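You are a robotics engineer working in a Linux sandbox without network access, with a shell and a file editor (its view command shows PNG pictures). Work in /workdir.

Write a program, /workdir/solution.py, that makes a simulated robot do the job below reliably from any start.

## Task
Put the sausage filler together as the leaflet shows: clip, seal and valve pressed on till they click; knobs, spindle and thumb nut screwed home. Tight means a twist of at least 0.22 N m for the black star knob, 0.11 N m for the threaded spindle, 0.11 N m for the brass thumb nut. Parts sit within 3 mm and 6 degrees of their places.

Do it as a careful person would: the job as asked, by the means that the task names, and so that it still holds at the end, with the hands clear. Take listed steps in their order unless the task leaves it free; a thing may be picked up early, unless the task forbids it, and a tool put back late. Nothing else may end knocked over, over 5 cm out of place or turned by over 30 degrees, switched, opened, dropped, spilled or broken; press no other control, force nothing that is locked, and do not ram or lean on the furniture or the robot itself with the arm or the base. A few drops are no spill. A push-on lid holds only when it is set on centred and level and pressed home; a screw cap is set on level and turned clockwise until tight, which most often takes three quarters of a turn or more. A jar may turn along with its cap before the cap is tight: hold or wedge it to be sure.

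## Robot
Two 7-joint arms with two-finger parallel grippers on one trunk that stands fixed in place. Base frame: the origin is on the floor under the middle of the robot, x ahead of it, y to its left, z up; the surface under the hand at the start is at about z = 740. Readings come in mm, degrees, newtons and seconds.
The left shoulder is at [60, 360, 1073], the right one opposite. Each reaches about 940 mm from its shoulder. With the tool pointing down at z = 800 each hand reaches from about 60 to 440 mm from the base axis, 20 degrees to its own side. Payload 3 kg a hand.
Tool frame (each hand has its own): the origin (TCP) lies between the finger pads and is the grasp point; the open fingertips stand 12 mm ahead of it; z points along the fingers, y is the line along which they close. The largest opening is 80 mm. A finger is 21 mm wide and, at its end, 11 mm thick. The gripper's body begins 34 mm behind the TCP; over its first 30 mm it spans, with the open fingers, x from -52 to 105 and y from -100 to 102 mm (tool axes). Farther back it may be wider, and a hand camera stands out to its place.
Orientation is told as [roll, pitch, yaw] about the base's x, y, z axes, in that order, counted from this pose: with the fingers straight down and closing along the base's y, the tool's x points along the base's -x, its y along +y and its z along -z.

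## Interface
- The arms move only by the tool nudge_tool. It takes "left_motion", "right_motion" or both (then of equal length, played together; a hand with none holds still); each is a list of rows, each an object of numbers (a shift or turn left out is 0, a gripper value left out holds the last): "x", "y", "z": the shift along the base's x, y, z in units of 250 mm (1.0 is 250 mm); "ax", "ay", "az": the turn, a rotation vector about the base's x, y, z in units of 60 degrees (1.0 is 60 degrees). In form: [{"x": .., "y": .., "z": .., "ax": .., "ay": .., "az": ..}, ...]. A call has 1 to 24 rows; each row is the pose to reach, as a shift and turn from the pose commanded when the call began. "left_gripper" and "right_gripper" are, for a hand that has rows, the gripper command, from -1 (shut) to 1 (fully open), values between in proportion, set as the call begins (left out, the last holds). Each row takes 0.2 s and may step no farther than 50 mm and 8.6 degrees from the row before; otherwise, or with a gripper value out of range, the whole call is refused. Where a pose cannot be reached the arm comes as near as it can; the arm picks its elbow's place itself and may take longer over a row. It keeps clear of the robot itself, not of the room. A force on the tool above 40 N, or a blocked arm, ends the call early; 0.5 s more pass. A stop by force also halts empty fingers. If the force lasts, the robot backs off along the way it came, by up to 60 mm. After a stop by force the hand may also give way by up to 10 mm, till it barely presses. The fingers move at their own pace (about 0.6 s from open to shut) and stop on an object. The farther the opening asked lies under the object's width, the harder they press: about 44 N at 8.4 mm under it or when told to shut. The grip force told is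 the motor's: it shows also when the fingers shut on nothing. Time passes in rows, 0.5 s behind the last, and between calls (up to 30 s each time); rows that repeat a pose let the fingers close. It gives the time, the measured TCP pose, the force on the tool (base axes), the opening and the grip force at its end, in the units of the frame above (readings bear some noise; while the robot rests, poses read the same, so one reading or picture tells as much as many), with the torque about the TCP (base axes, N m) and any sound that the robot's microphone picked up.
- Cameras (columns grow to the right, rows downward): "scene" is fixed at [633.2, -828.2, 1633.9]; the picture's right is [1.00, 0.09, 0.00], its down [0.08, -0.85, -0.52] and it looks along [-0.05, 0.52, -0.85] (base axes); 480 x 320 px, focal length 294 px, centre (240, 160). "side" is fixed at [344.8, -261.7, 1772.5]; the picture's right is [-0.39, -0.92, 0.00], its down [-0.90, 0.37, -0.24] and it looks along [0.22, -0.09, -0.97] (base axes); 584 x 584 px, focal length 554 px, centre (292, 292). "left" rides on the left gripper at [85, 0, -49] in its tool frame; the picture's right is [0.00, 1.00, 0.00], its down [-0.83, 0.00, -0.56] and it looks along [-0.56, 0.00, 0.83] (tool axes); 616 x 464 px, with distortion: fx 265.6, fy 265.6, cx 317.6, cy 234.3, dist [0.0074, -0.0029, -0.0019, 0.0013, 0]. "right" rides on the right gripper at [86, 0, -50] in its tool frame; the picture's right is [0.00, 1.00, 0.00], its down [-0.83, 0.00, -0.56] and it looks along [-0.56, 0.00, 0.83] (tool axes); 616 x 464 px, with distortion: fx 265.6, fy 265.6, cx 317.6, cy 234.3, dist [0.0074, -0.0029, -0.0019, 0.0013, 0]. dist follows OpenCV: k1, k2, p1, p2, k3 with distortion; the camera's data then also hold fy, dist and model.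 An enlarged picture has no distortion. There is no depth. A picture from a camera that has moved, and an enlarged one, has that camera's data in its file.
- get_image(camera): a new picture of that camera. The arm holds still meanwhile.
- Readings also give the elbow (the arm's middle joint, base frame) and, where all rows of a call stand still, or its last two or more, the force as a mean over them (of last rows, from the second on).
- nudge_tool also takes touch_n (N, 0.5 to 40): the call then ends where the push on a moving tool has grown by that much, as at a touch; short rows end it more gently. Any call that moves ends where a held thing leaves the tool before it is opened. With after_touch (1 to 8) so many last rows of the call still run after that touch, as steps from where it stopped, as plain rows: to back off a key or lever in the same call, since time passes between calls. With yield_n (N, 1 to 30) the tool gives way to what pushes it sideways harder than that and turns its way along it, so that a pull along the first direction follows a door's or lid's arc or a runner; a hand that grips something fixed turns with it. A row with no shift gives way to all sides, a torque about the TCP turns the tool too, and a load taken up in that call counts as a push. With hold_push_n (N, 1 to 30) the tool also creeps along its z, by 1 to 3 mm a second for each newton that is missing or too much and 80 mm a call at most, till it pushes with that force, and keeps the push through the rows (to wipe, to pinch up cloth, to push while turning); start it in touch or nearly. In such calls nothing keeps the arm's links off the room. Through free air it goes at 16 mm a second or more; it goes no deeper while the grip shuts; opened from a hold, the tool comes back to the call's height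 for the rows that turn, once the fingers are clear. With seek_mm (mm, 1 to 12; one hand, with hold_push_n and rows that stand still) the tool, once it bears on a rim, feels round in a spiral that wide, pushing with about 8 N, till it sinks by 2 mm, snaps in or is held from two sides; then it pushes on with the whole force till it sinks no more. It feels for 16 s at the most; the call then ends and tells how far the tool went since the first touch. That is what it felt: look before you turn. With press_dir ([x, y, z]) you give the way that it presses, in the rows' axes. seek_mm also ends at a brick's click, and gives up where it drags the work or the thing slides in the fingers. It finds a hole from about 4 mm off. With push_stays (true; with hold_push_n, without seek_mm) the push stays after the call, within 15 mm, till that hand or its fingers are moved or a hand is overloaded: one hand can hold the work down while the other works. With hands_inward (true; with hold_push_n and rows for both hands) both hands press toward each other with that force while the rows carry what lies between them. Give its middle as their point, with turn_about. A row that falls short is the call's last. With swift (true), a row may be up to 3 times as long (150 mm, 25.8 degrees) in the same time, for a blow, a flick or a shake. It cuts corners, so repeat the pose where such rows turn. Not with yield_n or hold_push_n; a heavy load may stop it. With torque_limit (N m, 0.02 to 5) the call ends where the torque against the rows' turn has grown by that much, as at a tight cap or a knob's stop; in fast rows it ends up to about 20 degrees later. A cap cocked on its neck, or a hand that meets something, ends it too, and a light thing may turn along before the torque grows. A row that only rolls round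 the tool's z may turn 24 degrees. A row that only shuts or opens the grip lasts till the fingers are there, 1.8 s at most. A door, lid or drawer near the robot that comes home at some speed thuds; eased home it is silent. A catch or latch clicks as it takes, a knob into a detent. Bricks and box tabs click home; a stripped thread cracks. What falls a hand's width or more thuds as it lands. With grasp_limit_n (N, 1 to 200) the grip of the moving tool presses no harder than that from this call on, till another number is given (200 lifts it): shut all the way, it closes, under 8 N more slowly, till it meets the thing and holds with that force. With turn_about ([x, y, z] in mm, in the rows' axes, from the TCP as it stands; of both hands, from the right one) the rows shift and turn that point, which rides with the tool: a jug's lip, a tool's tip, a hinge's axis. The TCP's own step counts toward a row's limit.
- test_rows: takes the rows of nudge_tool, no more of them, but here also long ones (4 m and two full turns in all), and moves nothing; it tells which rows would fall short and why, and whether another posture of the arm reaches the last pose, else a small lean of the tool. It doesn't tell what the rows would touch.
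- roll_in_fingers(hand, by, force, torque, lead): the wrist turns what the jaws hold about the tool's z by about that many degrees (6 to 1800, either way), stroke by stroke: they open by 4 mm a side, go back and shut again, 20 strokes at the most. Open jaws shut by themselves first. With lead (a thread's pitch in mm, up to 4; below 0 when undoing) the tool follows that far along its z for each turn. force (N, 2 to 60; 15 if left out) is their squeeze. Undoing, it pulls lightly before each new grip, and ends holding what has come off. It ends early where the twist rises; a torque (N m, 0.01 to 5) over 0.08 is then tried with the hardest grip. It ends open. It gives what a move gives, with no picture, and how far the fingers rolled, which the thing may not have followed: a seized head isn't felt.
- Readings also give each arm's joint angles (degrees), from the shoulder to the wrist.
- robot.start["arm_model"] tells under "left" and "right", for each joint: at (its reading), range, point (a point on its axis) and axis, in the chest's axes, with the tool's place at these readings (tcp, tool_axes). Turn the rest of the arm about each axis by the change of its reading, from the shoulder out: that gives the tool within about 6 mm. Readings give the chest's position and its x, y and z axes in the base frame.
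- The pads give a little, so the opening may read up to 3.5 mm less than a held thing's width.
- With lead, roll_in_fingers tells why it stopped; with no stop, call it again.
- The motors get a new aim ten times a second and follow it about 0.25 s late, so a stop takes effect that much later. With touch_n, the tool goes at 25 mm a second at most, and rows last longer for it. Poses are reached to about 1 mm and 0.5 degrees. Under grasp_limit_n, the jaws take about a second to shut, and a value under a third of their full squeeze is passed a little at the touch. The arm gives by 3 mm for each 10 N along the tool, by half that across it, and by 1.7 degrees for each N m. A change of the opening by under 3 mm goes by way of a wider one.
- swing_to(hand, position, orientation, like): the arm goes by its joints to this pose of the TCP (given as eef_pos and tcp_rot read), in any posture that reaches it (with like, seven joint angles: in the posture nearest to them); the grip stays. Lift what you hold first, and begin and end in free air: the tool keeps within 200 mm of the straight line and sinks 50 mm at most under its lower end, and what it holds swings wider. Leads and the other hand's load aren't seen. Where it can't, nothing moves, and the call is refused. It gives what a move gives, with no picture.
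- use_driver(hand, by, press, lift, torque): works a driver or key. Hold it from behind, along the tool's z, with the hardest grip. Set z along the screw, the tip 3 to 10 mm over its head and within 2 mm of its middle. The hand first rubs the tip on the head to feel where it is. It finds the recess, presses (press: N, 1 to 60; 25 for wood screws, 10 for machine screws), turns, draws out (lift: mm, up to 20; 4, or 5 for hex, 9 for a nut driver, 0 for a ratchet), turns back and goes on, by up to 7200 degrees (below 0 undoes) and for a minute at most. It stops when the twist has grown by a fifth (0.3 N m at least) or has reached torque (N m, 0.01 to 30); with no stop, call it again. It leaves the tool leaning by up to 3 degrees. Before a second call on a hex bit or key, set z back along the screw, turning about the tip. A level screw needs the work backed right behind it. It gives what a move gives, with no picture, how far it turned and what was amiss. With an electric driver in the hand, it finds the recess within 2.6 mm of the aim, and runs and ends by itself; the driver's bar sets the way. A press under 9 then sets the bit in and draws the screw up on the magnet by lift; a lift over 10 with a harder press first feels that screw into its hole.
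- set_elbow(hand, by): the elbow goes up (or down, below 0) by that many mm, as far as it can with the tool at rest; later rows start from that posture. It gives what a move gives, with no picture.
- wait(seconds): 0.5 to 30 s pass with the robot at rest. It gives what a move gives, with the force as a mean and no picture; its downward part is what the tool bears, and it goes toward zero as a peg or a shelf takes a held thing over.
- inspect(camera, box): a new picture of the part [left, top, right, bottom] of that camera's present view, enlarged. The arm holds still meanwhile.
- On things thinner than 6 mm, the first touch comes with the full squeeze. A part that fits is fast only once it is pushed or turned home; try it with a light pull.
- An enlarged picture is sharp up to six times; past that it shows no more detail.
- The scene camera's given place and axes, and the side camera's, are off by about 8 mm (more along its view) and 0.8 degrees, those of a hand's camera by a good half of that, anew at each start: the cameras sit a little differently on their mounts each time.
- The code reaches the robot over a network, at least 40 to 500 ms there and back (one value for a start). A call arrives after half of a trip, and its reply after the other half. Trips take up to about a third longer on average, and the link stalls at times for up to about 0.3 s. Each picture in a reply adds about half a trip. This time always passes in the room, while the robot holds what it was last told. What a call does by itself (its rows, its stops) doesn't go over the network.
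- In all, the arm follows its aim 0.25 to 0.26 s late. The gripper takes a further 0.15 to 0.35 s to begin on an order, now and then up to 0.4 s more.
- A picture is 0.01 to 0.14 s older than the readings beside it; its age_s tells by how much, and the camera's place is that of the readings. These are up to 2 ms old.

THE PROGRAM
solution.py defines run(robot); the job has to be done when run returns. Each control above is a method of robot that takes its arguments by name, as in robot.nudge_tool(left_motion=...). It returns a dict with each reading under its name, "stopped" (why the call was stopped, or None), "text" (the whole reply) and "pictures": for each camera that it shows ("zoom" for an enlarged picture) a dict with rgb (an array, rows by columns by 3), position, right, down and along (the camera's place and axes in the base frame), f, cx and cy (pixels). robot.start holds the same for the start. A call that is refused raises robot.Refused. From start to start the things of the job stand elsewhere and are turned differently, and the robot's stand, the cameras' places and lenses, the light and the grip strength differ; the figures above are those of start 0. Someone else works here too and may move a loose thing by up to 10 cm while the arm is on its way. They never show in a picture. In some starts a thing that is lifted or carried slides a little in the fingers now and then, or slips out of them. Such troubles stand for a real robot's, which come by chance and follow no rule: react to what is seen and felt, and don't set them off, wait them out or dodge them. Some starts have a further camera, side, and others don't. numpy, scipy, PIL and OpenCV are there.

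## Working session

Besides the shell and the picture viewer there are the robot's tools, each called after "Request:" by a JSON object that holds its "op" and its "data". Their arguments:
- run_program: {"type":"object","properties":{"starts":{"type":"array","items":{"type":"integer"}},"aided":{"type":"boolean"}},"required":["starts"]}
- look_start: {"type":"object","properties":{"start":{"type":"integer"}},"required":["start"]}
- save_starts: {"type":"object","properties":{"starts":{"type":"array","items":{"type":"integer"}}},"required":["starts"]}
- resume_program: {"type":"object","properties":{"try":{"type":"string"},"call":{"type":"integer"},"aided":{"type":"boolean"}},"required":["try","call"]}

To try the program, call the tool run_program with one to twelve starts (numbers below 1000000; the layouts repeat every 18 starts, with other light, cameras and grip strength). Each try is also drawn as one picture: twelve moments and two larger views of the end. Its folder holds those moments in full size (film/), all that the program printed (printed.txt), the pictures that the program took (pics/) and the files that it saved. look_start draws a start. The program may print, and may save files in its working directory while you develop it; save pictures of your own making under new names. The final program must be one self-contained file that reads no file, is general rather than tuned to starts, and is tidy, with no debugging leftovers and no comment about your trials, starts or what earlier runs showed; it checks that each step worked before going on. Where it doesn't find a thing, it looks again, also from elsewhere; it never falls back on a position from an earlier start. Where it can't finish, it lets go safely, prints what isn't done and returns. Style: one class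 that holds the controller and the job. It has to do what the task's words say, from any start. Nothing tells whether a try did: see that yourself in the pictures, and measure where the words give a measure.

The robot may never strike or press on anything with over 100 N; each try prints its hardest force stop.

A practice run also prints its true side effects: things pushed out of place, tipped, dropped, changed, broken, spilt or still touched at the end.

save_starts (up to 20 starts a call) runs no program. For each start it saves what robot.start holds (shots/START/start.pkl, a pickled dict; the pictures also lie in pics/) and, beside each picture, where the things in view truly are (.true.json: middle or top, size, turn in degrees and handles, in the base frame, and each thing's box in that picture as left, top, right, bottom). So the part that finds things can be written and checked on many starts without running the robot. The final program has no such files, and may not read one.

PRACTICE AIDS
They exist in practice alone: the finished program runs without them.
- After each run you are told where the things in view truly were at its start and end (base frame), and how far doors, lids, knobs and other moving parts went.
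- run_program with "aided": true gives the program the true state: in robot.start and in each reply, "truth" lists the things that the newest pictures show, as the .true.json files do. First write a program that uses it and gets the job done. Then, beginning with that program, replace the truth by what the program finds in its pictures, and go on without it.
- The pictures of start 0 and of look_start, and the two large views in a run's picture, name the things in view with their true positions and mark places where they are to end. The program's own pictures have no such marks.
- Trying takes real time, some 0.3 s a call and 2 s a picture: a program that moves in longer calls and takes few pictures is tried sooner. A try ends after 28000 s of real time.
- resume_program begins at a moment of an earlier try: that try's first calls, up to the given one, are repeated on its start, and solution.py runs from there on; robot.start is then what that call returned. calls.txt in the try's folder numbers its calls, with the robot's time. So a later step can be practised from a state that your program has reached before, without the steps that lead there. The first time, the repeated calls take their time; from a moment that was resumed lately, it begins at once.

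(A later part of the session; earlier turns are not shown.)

Request:
{"op": "run_program", "data": {"starts": [22,33,35,24,32,34,18,20,26,28], "aided": true}}

```text
start 22: the program ran to its end; ended at 505 s after 264 calls; force stops 0; side effects: fl seal is still touched; picture: runs/033_start22/film.png
truly, at the start (base frame, mm): green filler base middle [655.0, -136.0, 819.0], turned -92.0 degrees; filled steel barrel middle [626.0, 86.0, 790.0], turned -161.0 degrees; white nozzle middle [480.0, -177.0, 754.0], turned 98.0 degrees; white piston middle [357.0, 84.0, 760.0], turned -1.0 degrees; green bridge bar middle [378.0, -417.0, 747.0], turned -114.0 degrees; crank middle [598.0, -563.0, 762.0], turned -27.0 degrees; red nozzle clip middle [719.0, -334.0, 764.0], turned 108.0 degrees; orange seal ring middle [460.0, 133.0, 744.0], turned 25.0 degrees; blue air valve middle [522.0, -314.0, 781.0], turned -108.0 degrees; black star knob middle [426.0, -73.0, 753.0], turned -1.0 degrees; black star knob middle [518.0, -53.0, 753.0], turned -99.0 degrees; threaded spindle middle [571.0, -331.0, 803.0], turned -108.0 degrees; brass thumb nut middle [405.0, -256.0, 751.0], turned -111.0 degrees; black crown knob middle [498.0, 315.0, 753.0], turned -90.0 degrees; three-armed crown middle [403.0, 285.0, 749.0], turned -90.0 degrees; spindle block middle [551.0, -324.0, 757.0], turned -108.0 degrees
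truly, at the end (base frame, mm): green filler base middle [655.0, -136.0, 819.0], turned -92.0 degrees; filled steel barrel middle [637.0, -135.0, 810.0], turned -91.0 degrees; white nozzle middle [556.0, -134.0, 781.0], turned 13.0 degrees; white piston middle [651.0, -136.0, 850.0], turned -151.0 degrees; green bridge bar middle [378.0, -417.0, 747.0], turned -114.0 degrees; crank middle [598.0, -563.0, 762.0], turned -27.0 degrees; red nozzle clip middle [584.0, -134.0, 792.0], turned -92.0 degrees; orange seal ring middle [335.0, -22.0, 1477.0], turned 25.0 degrees; blue air valve middle [522.0, -314.0, 781.0], turned -108.0 degrees; black star knob middle [426.0, -73.0, 753.0], turned -1.0 degrees; black star knob middle [518.0, -53.0, 753.0], turned -99.0 degrees; threaded spindle middle [571.0, -331.0, 803.0], turned -108.0 degrees; brass thumb nut middle [405.0, -256.0, 751.0], turned -111.0 degrees; carrot round middle [395.0, 724.0, 761.0], turned -53.0 degrees; squash round middle [395.0, 649.0, 761.0], turned -90.0 degrees; steel skewer middle [378.0, 495.0, 823.0], turned -90.0 degrees
Trying again, since the piston is not where it was.
Trying again, since the seal has slid too far in the fingers.
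Trying again, since there is no free place for the seal.
Trying again, since there is no free place for the seal.
Trying again, since there is no free place for the seal.
Trying again, since there is no free place for the seal.
Trying again, since there is no free place for the seal.
Trying again, since there is no free place for the seal.
Giving up, since there is no free place for the seal. Not done: seal, valve, bridge, knob 1, knob 2, spindle, crank, nut
Trying again, since there is no free place for the seal.
Trying again, since there is no free place for the seal.
Trying again, since there is no free place for the seal.
Trying again, since there is no free place for the seal.
Trying again, since there is no free place for the seal.
Trying again, since there is no free place for the seal.
Trying again, since there is no free place for the seal.
The hand is not clear, since there is no free place for the seal.

start 33: the program ran to its end; ended at 610 s after 278 calls; force stops 0; side effects: fl seal is still touched; picture: runs/033_start33/film.png
truly, at the start (base frame, mm): green filler base middle [679.0, -178.0, 819.0], turned 2.0 degrees; filled steel barrel middle [729.0, 60.0, 790.0], turned -146.0 degrees; white nozzle middle [438.0, -213.0, 754.0], turned 95.0 degrees; white piston middle [520.0, 95.0, 760.0], turned -87.0 degrees; green bridge bar middle [617.0, -488.0, 747.0], turned 97.0 degrees; crank middle [497.0, -244.0, 762.0], turned 86.0 degrees; red nozzle clip middle [437.0, 60.0, 764.0], turned -19.0 degrees; orange seal ring middle [499.0, -76.0, 744.0], turned -67.0 degrees; blue air valve middle [691.0, -460.0, 781.0], turned -80.0 degrees; black star knob middle [473.0, -532.0, 753.0], turned 140.0 degrees; black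 star knob middle [756.0, -316.0, 753.0], turned -53.0 degrees; threaded spindle middle [742.0, -451.0, 803.0], turned -80.0 degrees; brass thumb nut middle [630.0, -359.0, 751.0], turned 52.0 degrees; black crown knob middle [598.0, 315.0, 753.0], turned -90.0 degrees; three-armed crown middle [503.0, 285.0, 749.0], turned -90.0 degrees; spindle block middle [720.0, -455.0, 757.0], turned -80.0 degrees
truly, at the end (base frame, mm): green filler base middle [679.0, -178.0, 819.0], turned 2.0 degrees; filled steel barrel middle [679.0, -195.0, 810.0], turned 1.0 degrees; white nozzle middle [681.0, -277.0, 781.0], turned 123.0 degrees; white piston middle [678.0, -183.0, 850.0], turned -58.0 degrees; green bridge bar middle [617.0, -488.0, 747.0], turned 97.0 degrees; crank middle [497.0, -244.0, 762.0], turned 86.0 degrees; red nozzle clip middle [680.0, -249.0, 792.0], turned 2.0 degrees; orange seal ring middle [344.0, -274.0, 1542.0], turned -51.0 degrees; blue air valve middle [691.0, -460.0, 781.0], turned -80.0 degrees; black star knob middle [473.0, -532.0, 753.0], turned 140.0 degrees; black star knob middle [756.0, -316.0, 753.0], turned -53.0 degrees; threaded spindle middle [742.0, -451.0, 803.0], turned -80.0 degrees; brass thumb nut middle [630.0, -359.0, 751.0], turned 52.0 degrees; steel skewer middle [478.0, 495.0, 823.0], turned -90.0 degrees; carrot round middle [495.0, 725.0, 761.0], turned -53.0 degrees
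Trying again, since the seal has slid too far in the fingers.
Trying again, since there is no free place for the seal.
Trying again, since there is no free place for the seal.
Trying again, since there is no free place for the seal.
Trying again, since there is no free place for the seal.
Trying again, since there is no free place for the seal.
Trying again, since there is no free place for the seal.
Giving up, since there is no free place for the seal. Not done: seal, valve, bridge, knob 1, knob 2, spindle, crank, nut
Trying again, since there is no free place for the seal.
Trying again, since there is no free place for the seal.
Trying again, since there is no free place for the seal.
Trying again, since there is no free place for the seal.
Trying again, since there is no free place for the seal.
Trying again, since there is no free place for the seal.
Trying again, since there is no free place for the seal.
The hand is not clear, since there is no free place for the seal.

start 35: the program ran to its end; ended at 1444 s after 844 calls; force stops 0; side effects: none; picture: runs/033_start35/film.png
truly, at the start (base frame, mm): green filler base middle [732.0, -251.0, 819.0], turned -115.0 degrees; filled steel barrel middle [716.0, 66.0, 790.0], turned -65.0 degrees; white nozzle middle [457.0, -73.0, 754.0], turned 103.0 degrees; white piston middle [578.0, 132.0, 760.0], turned 122.0 degrees; green bridge bar middle [594.0, -288.0, 747.0], turned -91.0 degrees; crank middle [479.0, -241.0, 762.0], turned -153.0 degrees; red nozzle clip middle [443.0, -359.0, 764.0], turned -163.0 degrees; orange seal ring middle [574.0, -35.0, 744.0], turned 127.0 degrees; blue air valve middle [594.0, -467.0, 781.0], turned -86.0 degrees; black star knob middle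 [645.0, -611.0, 753.0], turned 29.0 degrees; black star knob middle [519.0, -442.0, 753.0], turned -112.0 degrees; threaded spindle middle [645.0, -463.0, 803.0], turned -86.0 degrees; brass thumb nut middle [678.0, -93.0, 751.0], turned 53.0 degrees; spindle block middle [624.0, -465.0, 757.0], turned -86.0 degrees; black crown knob middle [598.0, 315.0, 753.0], turned -90.0 degrees; three-armed crown middle [503.0, 285.0, 749.0], turned -90.0 degrees
truly, at the end (base frame, mm): green filler base middle [732.0, -251.0, 819.0], turned -116.0 degrees; filled steel barrel middle [715.0, -243.0, 810.0], turned -116.0 degrees; white nozzle middle [641.0, -207.0, 781.0], turned -28.0 degrees; white piston middle [726.0, -249.0, 850.0], turned -178.0 degrees; green bridge bar middle [728.0, -248.0, 881.0], turned -116.0 degrees; crank middle [713.0, -276.0, 988.0], turned -119.0 degrees; red nozzle clip middle [667.0, -220.0, 792.0], turned 63.0 degrees; orange seal ring middle [726.0, -249.0, 841.0], turned -158.0 degrees; blue air valve middle [703.0, -250.0, 852.0], turned 122.0 degrees; black star knob middle [760.0, -181.0, 901.0], turned 41.0 degrees; black star knob middle [695.0, -316.0, 901.0], turned -80.0 degrees; threaded spindle middle [728.0, -248.0, 929.0], turned -29.0 degrees; brass thumb nut middle [728.0, -248.0, 989.0], turned -97.0 degrees; blue dripping dish middle [90.0, -673.0, 754.0], turned -180.0 degrees; rotisserie middle [-60.0, -838.0, 807.0], turned -180.0 degrees
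Trying again, since not in sight where it was: block.
Trying again, since the bridge slipped out of the fingers.
Trying again, since the knob 1 slipped out of the fingers.
Trying again, since the knob 1 is not where it was.
The filler is put together.

start 24: the program ran to its end; ended at 1498 s after 816 calls; force stops 0; side effects: none; picture: runs/033_start24/film.png
truly, at the start (base frame, mm): green filler base middle [608.0, -280.0, 819.0], turned -18.0 degrees; filled steel barrel middle [616.0, -43.0, 790.0], turned 160.0 degrees; white nozzle middle [404.0, -184.0, 754.0], turned 81.0 degrees; white piston middle [701.0, 205.0, 760.0], turned -172.0 degrees; green bridge bar middle [661.0, -554.0, 747.0], turned -137.0 degrees; crank middle [386.0, -310.0, 762.0], turned 34.0 degrees; red nozzle clip middle [511.0, -9.0, 764.0], turned -91.0 degrees; orange seal ring middle [468.0, 151.0, 744.0], turned -160.0 degrees; blue air valve middle [568.0, -430.0, 781.0], turned -86.0 degrees; black star knob middle [513.0, -103.0, 753.0], turned -56.0 degrees; black star knob middle [400.0, -501.0, 753.0], turned -98.0 degrees; threaded spindle middle [620.0, -427.0, 803.0], turned -86.0 degrees; brass thumb nut middle [406.0, -414.0, 751.0], turned -75.0 degrees; sausage filler leaflet middle [838.0, -120.0, 873.0], turned -89.0 degrees; spindle block middle [598.0, -428.0, 757.0], turned -86.0 degrees; black crown knob middle [498.0, 315.0, 753.0], turned -90.0 degrees
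truly, at the end (base frame, mm): green filler base middle [485.0, -198.0, 819.0], turned 109.0 degrees; filled steel barrel middle [502.0, -193.0, 810.0], turned 109.0 degrees; white nozzle middle [579.0, -167.0, 781.0], turned 125.0 degrees; white piston middle [489.0, -198.0, 850.0], turned 48.0 degrees; green bridge bar middle [491.0, -197.0, 881.0], turned -71.0 degrees; crank middle [480.0, -167.0, 988.0], turned 110.0 degrees; red nozzle clip middle [552.0, -176.0, 792.0], turned -71.0 degrees; orange seal ring middle [489.0, -198.0, 841.0], turned -159.0 degrees; blue air valve middle [504.0, -181.0, 852.0], turned -26.0 degrees; black star knob middle [515.0, -267.0, 901.0], turned -51.0 degrees; black star knob middle [466.0, -126.0, 901.0], turned -96.0 degrees; threaded spindle middle [491.0, -197.0, 929.0], turned 110.0 degrees; brass thumb nut middle [491.0, -197.0, 989.0], turned 2.0 degrees; carrot round middle [395.0, 725.0, 761.0], turned -53.0 degrees; squash round middle [395.0, 650.0, 761.0], turned -90.0 degrees; steel skewer middle [378.0, 495.0, 823.0], turned -90.0 degrees
Trying again, since not in sight where it was: barrel.
The filler is put together.

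start 32: the program ran to its end; ended at 1615 s after 896 calls; force stops 0; side effects: none; picture: runs/033_start32/film.png
truly, at the start (base frame, mm): green filler base middle [712.0, -148.0, 819.0], turned 92.0 degrees; filled steel barrel middle [719.0, 72.0, 790.0], turned 150.0 degrees; white nozzle middle [573.0, -148.0, 754.0], turned 63.0 degrees; white piston middle [527.0, 146.0, 760.0], turned -177.0 degrees; green bridge bar middle [693.0, -321.0, 747.0], turned 159.0 degrees; crank middle [592.0, -15.0, 762.0], turned 62.0 degrees; red nozzle clip middle [610.0, -423.0, 764.0], turned 64.0 degrees; orange seal ring middle [484.0, 5.0, 744.0], turned 111.0 degrees; blue air valve middle [689.0, -422.0, 781.0], turned -92.0 degrees; black star knob middle [518.0, -559.0, 753.0], turned 29.0 degrees; black star knob middle [514.0, -355.0, 753.0], turned -39.0 degrees; threaded spindle middle [741.0, -424.0, 803.0], turned -92.0 degrees; brass thumb nut middle [725.0, -524.0, 751.0], turned -131.0 degrees; spindle block middle [719.0, -423.0, 757.0], turned -92.0 degrees; three-armed crown middle [503.0, 285.0, 749.0], turned -90.0 degrees
truly, at the end (base frame, mm): green filler base middle [642.0, -121.0, 819.0], turned 43.0 degrees; filled steel barrel middle [654.0, -133.0, 810.0], turned 42.0 degrees; white nozzle middle [709.0, -194.0, 781.0], turned 180.0 degrees; white piston middle [645.0, -123.0, 850.0], turned -14.0 degrees; green bridge bar middle [646.0, -125.0, 881.0], turned -137.0 degrees; crank middle [666.0, -100.0, 988.0], turned 51.0 degrees; red nozzle clip middle [690.0, -173.0, 792.0], turned -138.0 degrees; orange seal ring middle [645.0, -123.0, 841.0], turned 144.0 degrees; blue air valve middle [667.0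, -129.0, 852.0], turned -62.0 degrees; black star knob middle [591.0, -176.0, 901.0], turned 136.0 degrees; black star knob middle [701.0, -74.0, 901.0], turned 78.0 degrees; threaded spindle middle [646.0, -125.0, 929.0], turned 51.0 degrees; brass thumb nut middle [646.0, -125.0, 989.0], turned -56.0 degrees; blue dripping dish middle [90.0, -673.0, 754.0], turned -180.0 degrees; rotisserie middle [-60.0, -838.0, 807.0], turned -180.0 degrees
Trying again, since the barrel is not where it was.
Trying again, since the knob 2 slipped out of the fingers.
Trying again, since the knob 2 is not to be seen in its place.
Trying again, since the knob 2 is not to be seen in its place.
The filler is put together.

start 34: the program ran to its end; ended at 531 s after 327 calls; force stops 0; side effects: none; picture: runs/033_start34/film.png
truly, at the start (base frame, mm): green filler base middle [822.0, -309.0, 819.0], turned 21.0 degrees; filled steel barrel middle [837.0, -61.0, 790.0], turned 104.0 degrees; white nozzle middle [584.0, -214.0, 754.0], turned 99.0 degrees; white piston middle [683.0, 147.0, 760.0], turned 90.0 degrees; green bridge bar middle [666.0, -409.0, 747.0], turned -90.0 degrees; crank middle [549.0, -542.0, 762.0], turned -80.0 degrees; red nozzle clip middle [775.0, -179.0, 764.0], turned 24.0 degrees; orange seal ring middle [644.0, 27.0, 744.0], turned 145.0 degrees; blue air valve middle [843.0, -476.0, 781.0], turned -61.0 degrees; black star knob middle [599.0, -385.0, 753.0], turned -147.0 degrees; black star knob middle [573.0, -455.0, 753.0], turned 19.0 degrees; threaded spindle middle [888.0, -450.0, 803.0], turned -61.0 degrees; brass thumb nut middle [667.0, -117.0, 751.0], turned -154.0 degrees; three-armed crown middle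 [603.0, 285.0, 749.0], turned -90.0 degrees; steel skewer middle [578.0, 405.0, 823.0], turned -90.0 degrees; black crown knob middle [698.0, 315.0, 753.0], turned -90.0 degrees
truly, at the end (base frame, mm): green filler base middle [761.0, -284.0, 819.0], turned -79.0 degrees; filled steel barrel middle [673.0, -39.0, 776.0], turned -46.0 degrees; white nozzle middle [584.0, -214.0, 754.0], turned 99.0 degrees; white piston middle [683.0, 147.0, 760.0], turned 90.0 degrees; green bridge bar middle [666.0, -409.0, 747.0], turned -90.0 degrees; crank middle [549.0, -542.0, 762.0], turned -80.0 degrees; red nozzle clip middle [574.0, -76.0, 764.0], turned 24.0 degrees; orange seal ring middle [644.0, 27.0, 745.0], turned 145.0 degrees; blue air valve middle [843.0, -476.0, 781.0], turned -61.0 degrees; black star knob middle [599.0, -385.0, 753.0], turned -147.0 degrees; black star knob middle [573.0, -455.0, 753.0], turned 19.0 degrees; threaded spindle middle [888.0, -450.0, 803.0], turned -61.0 degrees; brass thumb nut middle [660.0, -116.0, 751.0], turned -147.0 degrees; blue dripping dish middle [190.0, -673.0, 754.0], turned -180.0 degrees; rotisserie middle [40.0, -838.0, 807.0], turned -180.0 degrees
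Trying again, since the barrel slipped out of the fingers.
Trying again, since the barrel slipped out of the fingers.
Trying again, since the barrel is not to be seen.
Trying again, since the barrel is not to be seen.
Trying again, since the barrel is not to be seen.
Trying again, since the barrel is not to be seen.
Trying again, since the barrel is not to be seen.
Giving up, since the barrel is not to be seen. Not done: barrel, nozzle, clip, piston, seal, valve, bridge, knob 1, knob 2, spindle, crank, nut

start 18: the program ran to its end; ended at 1595 s after 728 calls; force stops 0; side effects: none; picture: runs/033_start18/film.png
truly, at the start (base frame, mm): green filler base middle [733.0, -249.0, 819.0], turned 123.0 degrees; filled steel barrel middle [674.0, 2.0, 790.0], turned 55.0 degrees; white nozzle middle [459.0, -122.0, 754.0], turned 86.0 degrees; white piston middle [543.0, -32.0, 760.0], turned 107.0 degrees; green bridge bar middle [566.0, -485.0, 747.0], turned -94.0 degrees; crank middle [565.0, -129.0, 762.0], turned 148.0 degrees; red nozzle clip middle [651.0, -690.0, 764.0], turned 53.0 degrees; orange seal ring middle [527.0, -238.0, 744.0], turned -3.0 degrees; blue air valve middle [699.0, -477.0, 781.0], turned -73.0 degrees; black star knob middle [479.0, -369.0, 753.0], turned 171.0 degrees; black star knob middle [476.0, -437.0, 753.0], turned 156.0 degrees; threaded spindle middle [749.0, -461.0, 803.0], turned -73.0 degrees; brass thumb nut middle [636.0, -548.0, 751.0], turned -14.0 degrees; three-armed crown middle [503.0, 185.0, 749.0], turned -90.0 degrees; black crown knob middle [598.0, 215.0, 753.0], turned -90.0 degrees; steel skewer middle [478.0, 305.0, 823.0], turned -90.0 degrees
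truly, at the end (base frame, mm): green filler base middle [690.0, -342.0, 819.0], turned -167.0 degrees; filled steel barrel middle [686.0, -324.0, 810.0], turned -168.0 degrees; white nozzle middle [668.0, -244.0, 781.0], turned -153.0 degrees; white piston middle [689.0, -336.0, 850.0], turned 132.0 degrees; green bridge bar middle [688.0, -336.0, 881.0], turned -167.0 degrees; crank middle [658.0, -344.0, 988.0], turned -166.0 degrees; red nozzle clip middle [675.0, -272.0, 792.0], turned -167.0 degrees; orange seal ring middle [689.0, -336.0, 841.0], turned 25.0 degrees; blue air valve middle [674.0, -319.0, 852.0], turned 43.0 degrees; black star knob middle [761.0, -319.0, 901.0], turned -70.0 degrees; black star knob middle [616.0, -354.0, 901.0], turned -132.0 degrees; threaded spindle middle [688.0, -336.0, 929.0], turned 14.0 degrees; brass thumb nut middle [688.0, -336.0, 989.0], turned 87.0 degrees; blue dripping dish middle [90.0, -773.0, 754.0], turned -180.0 degrees
The filler is put together.

start 20: the program ran to its end; ended at 594 s after 303 calls; force stops 0; side effects: fl seal is still touched; picture: runs/033_start20/film.png
truly, at the start (base frame, mm): green filler base middle [768.0, -214.0, 819.0], turned 6.0 degrees; filled steel barrel middle [547.0, 134.0, 790.0], turned 124.0 degrees; white nozzle middle [509.0, -75.0, 754.0], turned 60.0 degrees; white piston middle [788.0, 48.0, 760.0], turned 144.0 degrees; green bridge bar middle [615.0, -445.0, 747.0], turned -104.0 degrees; crank middle [512.0, -293.0, 762.0], turned -104.0 degrees; red nozzle clip middle [600.0, -208.0, 764.0], turned -31.0 degrees; orange seal ring middle [618.0, -38.0, 744.0], turned -31.0 degrees; blue air valve middle [816.0, -390.0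, 781.0], turned -100.0 degrees; black star knob middle [641.0, -592.0, 753.0], turned 145.0 degrees; black star knob middle [709.0, -394.0, 753.0], turned 158.0 degrees; threaded spindle middle [867.0, -399.0, 803.0], turned -100.0 degrees; brass thumb nut middle [810.0, -496.0, 751.0], turned -141.0 degrees; three-armed crown middle [553.0, 285.0, 749.0], turned -90.0 degrees
truly, at the end (base frame, mm): green filler base middle [757.0, -213.0, 819.0], turned -25.0 degrees; filled steel barrel middle [749.0, -228.0, 810.0], turned -25.0 degrees; white nozzle middle [714.0, -303.0, 781.0], turned 71.0 degrees; white piston middle [756.0, -217.0, 850.0], turned -85.0 degrees; green bridge bar middle [615.0, -445.0, 747.0], turned -104.0 degrees; crank middle [512.0, -293.0, 762.0], turned -104.0 degrees; red nozzle clip middle [727.0, -277.0, 792.0], turned -25.0 degrees; orange seal ring middle [345.0, -295.0, 1545.0], turned -40.0 degrees; blue air valve middle [816.0, -390.0, 781.0], turned -100.0 degrees; black star knob middle [641.0, -592.0, 753.0], turned 145.0 degrees; black star knob middle [723.0, -526.0, 753.0], turned 158.0 degrees; threaded spindle middle [867.0, -399.0, 803.0], turned -100.0 degrees; brass thumb nut middle [810.0, -496.0, 751.0], turned -141.0 degrees
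Trying again, since the seal has slid too far in the fingers.
Trying again, since there is no free place for the seal.
Trying again, since there is no free place for the seal.
Trying again, since there is no free place for the seal.
Trying again, since there is no free place for the seal.
Trying again, since there is no free place for the seal.
Trying again, since there is no free place for the seal.
Giving up, since there is no free place for the seal. Not done: seal, valve, bridge, knob 1, knob 2, spindle, crank, nut
Trying again, since there is no free place for the seal.
Trying again, since there is no free place for the seal.
Trying again, since there is no free place for the seal.
Trying again, since there is no free place for the seal.
Trying again, since there is no free place for the seal.
Trying again, since there is no free place for the seal.
Trying again, since there is no free place for the seal.
The hand is not clear, since there is no free place for the seal.

start 26: the program ran to its end; ended at 1530 s after 877 calls; force stops 0; side effects: none; picture: runs/033_start26/film.png
truly, at the start (base frame, mm): green filler base middle [532.0, -328.0, 819.0], turned 176.0 degrees; filled steel barrel middle [671.0, -116.0, 790.0], turned 179.0 degrees; white nozzle middle [355.0, -307.0, 754.0], turned 100.0 degrees; white piston middle [590.0, 4.0, 760.0], turned 123.0 degrees; green bridge bar middle [474.0, -644.0, 747.0], turned -179.0 degrees; crank middle [627.0, -505.0, 762.0], turned 94.0 degrees; red nozzle clip middle [478.0, -468.0, 764.0], turned 92.0 degrees; orange seal ring middle [518.0, -166.0, 744.0], turned 2.0 degrees; blue air valve middle [616.0, -592.0, 781.0], turned -98.0 degrees; black star knob middle [555.0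, -778.0, 753.0], turned -93.0 degrees; black star knob middle [420.0, -493.0, 753.0], turned -11.0 degrees; threaded spindle middle [667.0, -600.0, 803.0], turned -98.0 degrees; brass thumb nut middle [428.0, -593.0, 751.0], turned 46.0 degrees; black crown knob middle [498.0, 115.0, 753.0], turned -90.0 degrees; sausage filler leaflet middle [859.0, -280.0, 873.0], turned -88.0 degrees; three-armed crown middle [403.0, 85.0, 749.0], turned -90.0 degrees
truly, at the end (base frame, mm): green filler base middle [523.0, -354.0, 819.0], turned -167.0 degrees; filled steel barrel middle [518.0, -337.0, 810.0], turned -168.0 degrees; white nozzle middle [501.0, -257.0, 781.0], turned -151.0 degrees; white piston middle [521.0, -349.0, 850.0], turned 133.0 degrees; green bridge bar middle [522.0, -348.0, 881.0], turned -168.0 degrees; crank middle [492.0, -356.0, 988.0], turned -165.0 degrees; red nozzle clip middle [508.0, -285.0, 792.0], turned -168.0 degrees; orange seal ring middle [521.0, -349.0, 841.0], turned 56.0 degrees; blue air valve middle [505.0, -333.0, 852.0], turned 87.0 degrees; black star knob middle [449.0, -365.0, 901.0], turned 48.0 degrees; black star knob middle [595.0, -332.0, 901.0], turned 46.0 degrees; threaded spindle middle [522.0, -348.0, 929.0], turned 105.0 degrees; brass thumb nut middle [522.0, -348.0, 990.0], turned -171.0 degrees; carrot round middle [395.0, 525.0, 761.0], turned -53.0 degrees
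Trying again, since the seal slipped out of the fingers.
Trying again, since the knob 1 slipped out of the fingers.
Trying again, since the spindle does not sit in its place.
Trying again, since the nut slipped out of the fingers.
The filler is put together.

start 28: the program ran to its end; ended at 1579 s after 898 calls; force stops 0; side effects: none; picture: runs/033_start28/film.png
truly, at the start (base frame, mm): green filler base middle [581.0, -138.0, 819.0], turned -3.0 degrees; filled steel barrel middle [619.0, -3.0, 790.0], turned 70.0 degrees; white nozzle middle [341.0, -226.0, 754.0], turned 81.0 degrees; white piston middle [479.0, 136.0, 760.0], turned 173.0 degrees; green bridge bar middle [608.0, -538.0, 747.0], turned 161.0 degrees; crank middle [411.0, -400.0, 762.0], turned 35.0 degrees; red nozzle clip middle [533.0, -252.0, 764.0], turned 31.0 degrees; orange seal ring middle [339.0, 9.0, 744.0], turned 157.0 degrees; blue air valve middle [614.0, -390.0, 781.0], turned -120.0 degrees; black star knob middle [346.0, -586.0, 753.0], turned 131.0 degrees; black star knob middle [411.0, -189.0, 753.0], turned -24.0 degrees; threaded spindle middle [659.0, -416.0, 803.0], turned -120.0 degrees; brass thumb nut middle [453.0, -242.0, 751.0], turned -8.0 degrees; spindle block middle [640.0, -405.0, 757.0], turned -120.0 degrees; three-armed crown middle [353.0, 235.0, 749.0], turned -90.0 degrees; black crown knob middle [448.0, 265.0, 753.0], turned -90.0 degrees
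truly, at the end (base frame, mm): green filler base middle [581.0, -141.0, 819.0], turned -1.0 degrees; filled steel barrel middle [581.0, -161.0, 810.0], turned -1.0 degrees; white nozzle middle [580.0, -243.0, 781.0], turned 15.0 degrees; white piston middle [582.0, -148.0, 850.0], turned -60.0 degrees; green bridge bar middle [580.0, -143.0, 895.0], turned -178.0 degrees; crank middle [411.0, -400.0, 762.0], turned 35.0 degrees; red nozzle clip middle [580.0, -214.0, 792.0], turned -1.0 degrees; orange seal ring middle [582.0, -148.0, 841.0], turned 157.0 degrees; blue air valve middle [593.0, -168.0, 852.0], turned -106.0 degrees; black star knob middle [346.0, -586.0, 753.0], turned 131.0 degrees; black star knob middle [411.0, -189.0, 753.0], turned -24.0 degrees; threaded spindle middle [659.0, -416.0, 803.0], turned -120.0 degrees; brass thumb nut middle [453.0, -242.0, 751.0], turned -8.0 degrees; carrot round middle [345.0, 674.0, 761.0], turned -53.0 degrees; squash round middle [345.0, 599.0, 761.0], turned -90.0 degrees; carrot round middle [423.0, 680.0, 761.0], turned 21.0 degrees
Trying again, since not in sight where it was: crank.
Trying again, since the clip slipped out of the fingers.
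Trying again, since the piston slipped out of the fingers.
Trying again, since the bridge does not go in.
Trying again, since the bridge slipped out of the fingers.
Trying again, since the bridge slipped out of the fingers.
Trying again, since the bridge is not to be seen.
Trying again, since the bridge is not to be seen.
Trying again, since the bridge is not to be seen.
Trying again, since the bridge is not to be seen.
Giving up, since the bridge is not to be seen. Not done: bridge, knob 1, knob 2, spindle, crank, nut
```

```bash
cd /workdir && python rep.py 033; cat sq.sh; grep -n "===== seal" -A12 runs/033_start22/log.txt | cut -c1-220 | head -30
```

```text
033_start18 | barr pv + r0.5/.90 | nozz ~3/1 x + r-0.1/.95 | clip + | pist + r1.0/.96 | seal + | valv + | brid + r0.9/.78 | knob1 + r0.2/.99 | knob2 + r1.0/.00 | spin + r11.1/.86 r1.1/.84 | cran + r1.4/.83 | nut + r5.4/.96 r-0.7/.90 [728 1595s] real 1277.0425782203674 cpu 63.566915855
033_start20 | barr pv sd pv + r1.1/.94 | nozz + r-1.1/.93 | clip + | pist + r0.9/.98 | seal ~3/1 !!287:the seal has slid too far in the fingers!! !!290:there is no free place for the seal!! !!291:there is no free place for the seal!! !!292:there is no free place for the seal!! !!293:there is no free place for the seal!! !!294:there is no free place for the seal!! !!295:there is no free place for the seal!! !!296:there is no free place for the seal!! !!296:there is no free place for the seal!! !!297:there is no free place for the seal!! !!298:there is no free place for the seal!! !!299:there is no free place for the seal!! !!300:there is no free place for the seal!! !!301:there is no free place for the seal!! !!302:there is no free place for the seal!! !!303:there is no free place for the seal!! [303 594s] real 497.6472749710083 cpu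 37.328417103
033_start22 | barr + r0.4/.82 | nozz + r0.3/.91 | clip + | pist !!178:the piston is not where it was!! Spiston + r0.4/.97 | seal ~3/1 !!250:the seal has slid too far in the fingers!! !!251:there is no free place for the seal!! !!252:there is no free place for the seal!! !!253:there is no free place for the seal!! !!254:there is no free place for the seal!! !!255:there is no free place for the seal!! !!256:there is no free place for the seal!! !!257:there is no free place for the seal!! !!257:there is no free place for the seal!! !!258:there is no free place for the seal!! !!259:there is no free place for the seal!! !!260:there is no free place for the seal!! !!261:there is no free place for the seal!! !!262:there is no free place for the seal!! !!263:there is no free place for the seal!! !!264:there is no free place for the seal!! [264 505s] real 428.4038236141205 cpu 31.486073244
033_start24 | barr pv !!43:not in sight where it was: barrel!! Sbarrel sd pv sd pv pv sd pv + r0.4/.89 | nozz + r-1.5/.75 | clip + | pist + r0.7/.94 | seal + | valv + | brid + r-0.5/.75 | knob1 + r0.6/.97 | knob2 x + r0.9/.97 | spin + r0.7/.87 | cran + r0.2/.69 | nut x + r-0.3/.90 [816 1498s] real 1318.5494236946106 cpu 85.208227676
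033_start26 | barr sd pv + r1.0/.92 | nozz sd + r-1.1/.81 | clip sd + | pist + r1.1/.97 | seal !!301:the seal slipped out of the fingers!! Sseal + | valv + | brid ~4/1 + r0.3/.76 | knob1 !!438:the knob 1 slipped out of the fingers!! Sknob 1 + r0.2/.00 | knob2 + r0.9/.99 | spin + r11.5/.82 r2.9/.84 !!697:the spindle does not sit in its place!! r2.5/.85 r2.3/.88 | cran + r-0.3/.93 | nut !!783:the nut slipped out of the fingers!! Snut + r-1.2/.90 [877 1530s] real 1287.817545413971 cpu 73.901468726
033_start28 | barr sd + r0.2/.93 | nozz + r-1.6/.70 | clip !!156:not in sight where it was: crank!! Scrank !!180:the clip slipped out of the fingers!! Sclip + | pist !!246:the piston slipped out of the fingers!! Spiston + r0.3/.91 | seal + | valv + | brid x x x x x x x x x x x x x x x x !!521:the bridge does not go in!! sd !!544:the bridge slipped out of the fingers!! Sbridge x x x x x x x x ~1/5 x x x x x x !!687:the bridge slipped out of the fingers!! rNone/.32 Sbridge !!730:IN RECOVERY the bridge is not to be seen!! rNone/.37 Sbridge !!770:IN RECOVERY the bridge is not to be seen!! rNone/.27 Sbridge !!811:IN RECOVERY the bridge is not to be seen!! rNone/.30 Sbridge !!853:IN RECOVERY the bridge is not to be seen!! rNone/.38 Sbridge !!896:IN RECOVERY the bridge is not to be seen!! [898 1579s] real 1316.4844028949738 cpu 92.686997639
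033_start32 | barr sd pv !!83:the barrel is not where it was!! Sbarrel + r-0.1/.89 | nozz ~3/1 ~4/0 + r-0.3/.97 | clip + | pist + r0.7/.95 | seal + | valv + | brid + r1.0/.76 | knob1 + r0.6/.97 | knob2 !!483:the knob 2 slipped out of the fingers!! r6.6/.43 rNone/.39 !!504:the knob 2 is not to be seen in its place!! r7.1/.45 rNone/.24 !!527:the knob 2 is not to be seen in its place!! rNone/.35 Sknob 2 + r7.3/.92 r0.9/.99 | spin + r0.7/.92 | cran sd + r1.1/.79 | nut x x x x x + r0.1/.94 [896 1614s] real 1370.0018775463104 cpu 83.947168722
033_start33 | barr + r0.8/.94 | nozz sd + r-1.0/.95 | clip + | pist + r0.8/.96 | seal ~4/2 !!262:the seal has slid too far in the fingers!! !!265:there is no free place for the seal!! !!266:there is no free place for the seal!! !!267:there is no free place for the seal!! !!268:there is no free place for the seal!! !!269:there is no free place for the seal!! !!270:there is no free place for the seal!! !!271:there is no free place for the seal!! !!271:there is no free place for the seal!! !!272:there is no free place for the seal!! !!273:there is no free place for the seal!! !!274:there is no free place for the seal!! !!275:there is no free place for the seal!! !!276:there is no free place for the seal!! !!277:there is no free place for the seal!! !!278:there is no free place for the seal!! [278 609s] real 506.5112097263336 cpu 33.91787555
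033_start34 | barr sd pv pv !!104:the barrel slipped out of the fingers!! Sbarrel !!133:the barrel slipped out of the fingers!! Sbarrel !!165:IN RECOVERY the barrel is not to be seen!! Sbarrel !!197:IN RECOVERY the barrel is not to be seen!! Sbarrel !!229:IN RECOVERY the barrel is not to be seen!! Sbarrel !!261:IN RECOVERY the barrel is not to be seen!! Sbarrel !!293:IN RECOVERY the barrel is not to be seen!! Sbarrel !!325:IN RECOVERY the barrel is not to be seen!! [327 531s] real 422.41292119026184 cpu 33.79478663
033_start35 | barr !!43:not in sight where it was: block!! Sblock !!65:the bridge slipped out of the fingers!! Sbridge sd ~5/0 ~4/0 + r1.3/.91 | nozz + r-1.2/.84 | clip + | pist + r1.1/.95 | seal + | valv + | brid + r0.9/.73 | knob1 !!412:the knob 1 slipped out of the fingers!! Sknob 1 !!428:the knob 1 is not where it was!! Sknob 1 + r0.9/.97 | knob2 + r6.7/.93 r0.8/.97 | spin + r0.5/.86 | cran + r2.2/.69 | nut x x x x + r5.6/.93 r0.5/.91 [844 1444s] real 1287.1471848487854 cpu 76.998512613
# sq.sh RUN FROM TO [chars]: very compact section
awk "/===== $2/{p=1} /===== $3/{p=0} p" runs/$1*/log.txt | grep -E "TOUCH|push|load2|measure|review|TROUBLE|pick" | sed -E 's/^\[[0-9]+ [0-9]+s\]//; s/\[ +/[/g; s/ +/ /g; s/(#[0-9]+ [a-z0-9]+ [a-z]+( [12])?) \[[^]]*\]/\1/; s/^ \[[-0-9.]+ [-0-9.]+ ([0-9.]+) ?\] w.*TOUCH/z\1/; s/push (True|False).*/\1;/; s/tilt 0.0\/0//' | tr '\n' ' ' | sed 's/ #/\n#/g' | cut -c1-${4:-260}; echo
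79:[238 442s] ===== seal real 376s
80-[239 442s] pick seal right w72.6 twist -6 lean 0
81-[243 450s]   #36 measure seal [459.2 132.2 740. ] q0.89 err [-0.8 -0.8  0.5] yaw 0.0 tilt 0.0/0 
82-[250 461s]   #37 load1 seal [459.4 131.3 774.9] q0.90 err [-0.6  0.3  1.4] yaw 0.0 tilt 1.0/0 slid [ 0.9  0.2 -2.9] [ 0.5 -0.9  0.1]
83-[250 461s] !!!!! TROUBLE the seal has slid too far in the fingers
84:[251 464s] ===== seal real 392s
85-[251 464s] !!!!! TROUBLE there is no free place for the seal
86:[252 467s] ===== seal real 395s
87-[252 467s] !!!!! TROUBLE there is no free place for the seal
88:[253 470s] ===== seal real 398s
89-[253 470s] !!!!! TROUBLE there is no free place for the seal
90:[254 473s] ===== seal real 400s
91-[254 473s] !!!!! TROUBLE there is no free place for the seal
92:[255 476s] ===== seal real 403s
93-[255 476s] !!!!! TROUBLE there is no free place for the seal
94:[256 478s] ===== seal real 405s
95-[256 478s] !!!!! TROUBLE there is no free place for the seal
96:[257 481s] ===== seal real 407s
97-[257 481s] !!!!! TROUBLE there is no free place for the seal
98-[257 481s] !!!!! TROUBLE there is no free place for the seal
99-[258 484s] !!!!! TROUBLE there is no free place for the seal
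100-[259 487s] !!!!! TROUBLE there is no free place for the seal
101-[260 490s] !!!!! TROUBLE there is no free place for the seal
102-[261 493s] !!!!! TROUBLE there is no free place for the seal
103-[262 497s] !!!!! TROUBLE there is no free place for the seal
104-[263 501s] !!!!! TROUBLE there is no free place for the seal
105-[264 505s] !!!!! TROUBLE there is no free place for the seal
106-[264 505s] real 428.4038236141205 cpu 31.486073244
```

```bash
cd /workdir && grep -h "load1 seal" runs/03[123]*/log.txt | sed -E 's/.*(q[0-9.]+ err[^]]*\]).*slid/\1/' | tr -s ' ' | tr '\n' ';'; echo; sed -n '/\[8[0-9] /,/\[140 /p' runs/033_start34/log.txt | cut -c1-260 | head -40; ls runs/033_start34/ | head -60 | tr '\n' ' '
```

```text
q0.78 err [ 0.2 -0.8 0.3] [ 0.2 -0.1 -0. ] [ 0.2 -1. -0.1];q0.74 err [ 0.1 -0.3 -1.3] [ 0.1 -0.1 -0. ] [-0.1 -1. 0. ];q0.80 err [ 1.7 -0.5 2.1] [-0.1 0. 0.2] [0.1 0.1 0. ];q0.86 err [-0.1 -1.3 -0.5] [ 0.6 -0. -0. ] [-0.2 -1. 0.1];q0.88 err [ 0.6 0.2 -0.4] [ 0.4 0.1 -0.2] [ 0.1 -1.1 -0. ];q0.82 err [-0.6 0.1 0.2] [0.3 0.1 0. ] [0.2 0. 0.1];q0.78 err [-0. -0.1 0.6] [-0.5 0. -0.1] [-0. -0.7 -0.1];q0.76 err [-1. 1.8 -3.8] [-2.1 -0.5 5.9] [ 0.5 -1.5 0.4];q0.91 err [-0.5 2.6 -3.9] [ 0.3 -0.5 -0. ] [0.2 0.4 0.2];q0.89 err [-0.2 0.3 -0.6] [ 1. 0.1 -0.1] [ 0.2 -1. 0.1];q0.88 err [-0.1 0.1 0.4] [ 1.2 0.2 -0. ] [ 0.1 -1. 0. ];q0.75 err [-0.5 0.7 -0.2] [-0.1 0.2 -0.1] [-0. -1.2 0. ];q0.73 err [-0.6 0.8 -0.5] [-1.1 0.1 -0.1] [ 0. -1. 0.1];q0.78 err [-0.4 -0.8 -0.2] [-0.6 -0.2 -0.1] [ 0.1 -0.7 0. ];q0.85 err [ 0.9 -0.4 -0.5] [-0.1 0.2 -0.1] [ 0.1 -1.1 0.1];q0.83 err [-0.2 -0. 0.4] [0.9 0.5 0. ] [-0.1 -1. 0. ];q0.82 err [ 0.4 -0.6 -0.4] [-0.4 -0.1 -0.1] [ 0.2 -1.1 0.1];q0.80 err [ 0.5 0.3 -0.3] [-0.6 0.1 -0.2] [ 0.1 -1.1 -0. ];q0.77 err [ 0.1 -0.4 -1.4] [-0. -0.2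 -0.1] [-0.2 -1.4 -0. ];q0.78 err [-0.7 -0.9 -2.2] [-1.4 -0.4 -0.2] [-0. -1.1 0.2];q0.79 err [-1.4 -0.2 -0.5] [ 0. 0.2 -0.2] [-0.1 -1.1 0.1];q0.80 err [-1.5 -0.3 -0.5] [ 0.1 0.1 -0.1] [-0. 0. 0.1];q0.80 err [-0.3 0.1 -0.6] [-0.5 0.2 -0.1] [-0. -0.6 -0.1];q0.83 err [-0.6 -0.5 -0.6] [ 0.3 -0. -0.2] [-0. -1.1 0. ];q0.83 err [0.5 0.1 0.3] [ 0.3 0.1 -0.1] [ 0.1 -1.1 0.1];q0.84 err [ 0.8 -0.8 -1.8] [-0.1 0.3 -0.2] [ 0.2 -1.3 -0. ];q0.90 err [-0.6 0.3 1.4] [ 0.9 0.2 -2.9] [ 0.5 -0.9 0.1];q0.83 err [-0.6 -0.2 -0.4] [ 1.1 0.1 -0.2] [-0.1 -1.6 0. ];q0.84 err [ 0.8 -0.5 -0. ] [-0.6 -0. -0.2] [-0.1 -1. -0.1];q0.85 err [ 0. 0.8 -0.2] [ 0. -0. -0.1] [-0. 0. -0.];q0.79 err [-0.7 0.1 0.6] [-0.3 -0. -0.1] [ 0.1 -0.6 -0.1];q0.80 err [0.3 0.9 0.6] [-0. -0. -0.1] [-0.6 -0.7 -0.1];q0.80 err [ 0.1 0.2 -0.8] [ 0.5 0.4 -0.1] [-0.3 -1.5 -0. ];q0.86 err [0.8 0.2 0.4] [-0.1 -0. -0.1] [-0.1 -1.6 -0. ];q0.80 err [ 0. -0.4 -1.4] [-2. 0.1 -0.2] [ 0.2 -1.5 0. ];q0.82 err [-0.3 -0.6 -0.5] [-0.9 -0.5 -0.2] [ 0.2 -1. 0. ];
[84 162s]   #8 measure base [ 755.9 -283.8  740. ] q0.95 err [0.3 1.3 0. ] yaw -0.1 tilt 0.0/0 
[89 171s]   #9 study barrel [825.8 -64.2 740. ] q0.89 err [ 1.5 -0.1  0. ] yaw -0.2 tilt 0.0/0 
[90 171s] pick barrel right w3.6 twist -127 lean 0
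[96 183s]   #10 measure barrel [824.6 -63.6 740. ] q0.93 err [0.2 0.5 0. ] yaw -0.2 tilt 0.0/0 
[104 194s] !!!!! TROUBLE the barrel slipped out of the fingers
[105 195s]      [790.7 -82.6 862. ] w 0.0 F [ 0.  -1.1 -0.3] {'touch_n': 15} stopped in row 1 (right hand): the held thing left the tool
[105 195s] SEARCH barrel
[112 202s] ===== barrel real 191s
[117 214s]   #11 study barrel [814.3 -66.9 740. ] q0.92 err [-0.   0.7  0. ] yaw 0.8 tilt 0.0/0 
[118 214s] pick barrel right w3.6 twist -129 lean 0
[124 226s]   #12 measure barrel [814.4 -66.5 740. ] q0.92 err [0.1 1.2 0. ] yaw 0.8 tilt 0.0/0 
[132 236s]   #13 load1 barrel [813.4 -65.4 771.3] q0.87 err [0.2 1.3 0.3] yaw -0.6 tilt 0.2/0 slid [ 1.  -0.5 -0. ] [-0.   0.1 -0.7]
[133 239s]      [780.8 -84.9 975.9] w 0.0 F [-0.3 -0.7  0.5] {} stopped in row 8 (right hand): the held thing left the tool
[133 239s] !!!!! TROUBLE the barrel slipped out of the fingers
[134 242s] SEARCH barrel
[165 284s] !!!!! IN RECOVERY the barrel is not to be seen
[166 288s] SEARCH barrel
[197 335s] !!!!! IN RECOVERY the barrel is not to be seen
[198 338s] SEARCH barrel
[229 382s] !!!!! IN RECOVERY the barrel is not to be seen
[230 385s] SEARCH barrel
[261 428s] !!!!! IN RECOVERY the barrel is not to be seen
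[262 431s] SEARCH barrel
[293 476s] !!!!! IN RECOVERY the barrel is not to be seen
[294 479s] SEARCH barrel
[325 524s] !!!!! IN RECOVERY the barrel is not to be seen
[327 531s] real 422.41292119026184 cpu 33.79478663
calls.txt film film.png log.txt o001_measure_clip.jpg o002_load1_clip.jpg o003_load1_clip.jpg o004_measure_clip.jpg o005_filler_base.jpg o006_measure_base.jpg o007_filler_base.jpg o008_measure_base.jpg o009_study_barrel.jpg o010_measure_barrel.jpg o011_study_barrel.jpg o012_measure_barrel.jpg o013_load1_barrel.jpg pics printed.txt solution.py state_104_trouble.pkl state_112_barrel.pkl state_133_trouble.pkl state_38_barrel.pkl state_38_survey.pkl track.txt views.txt 
```

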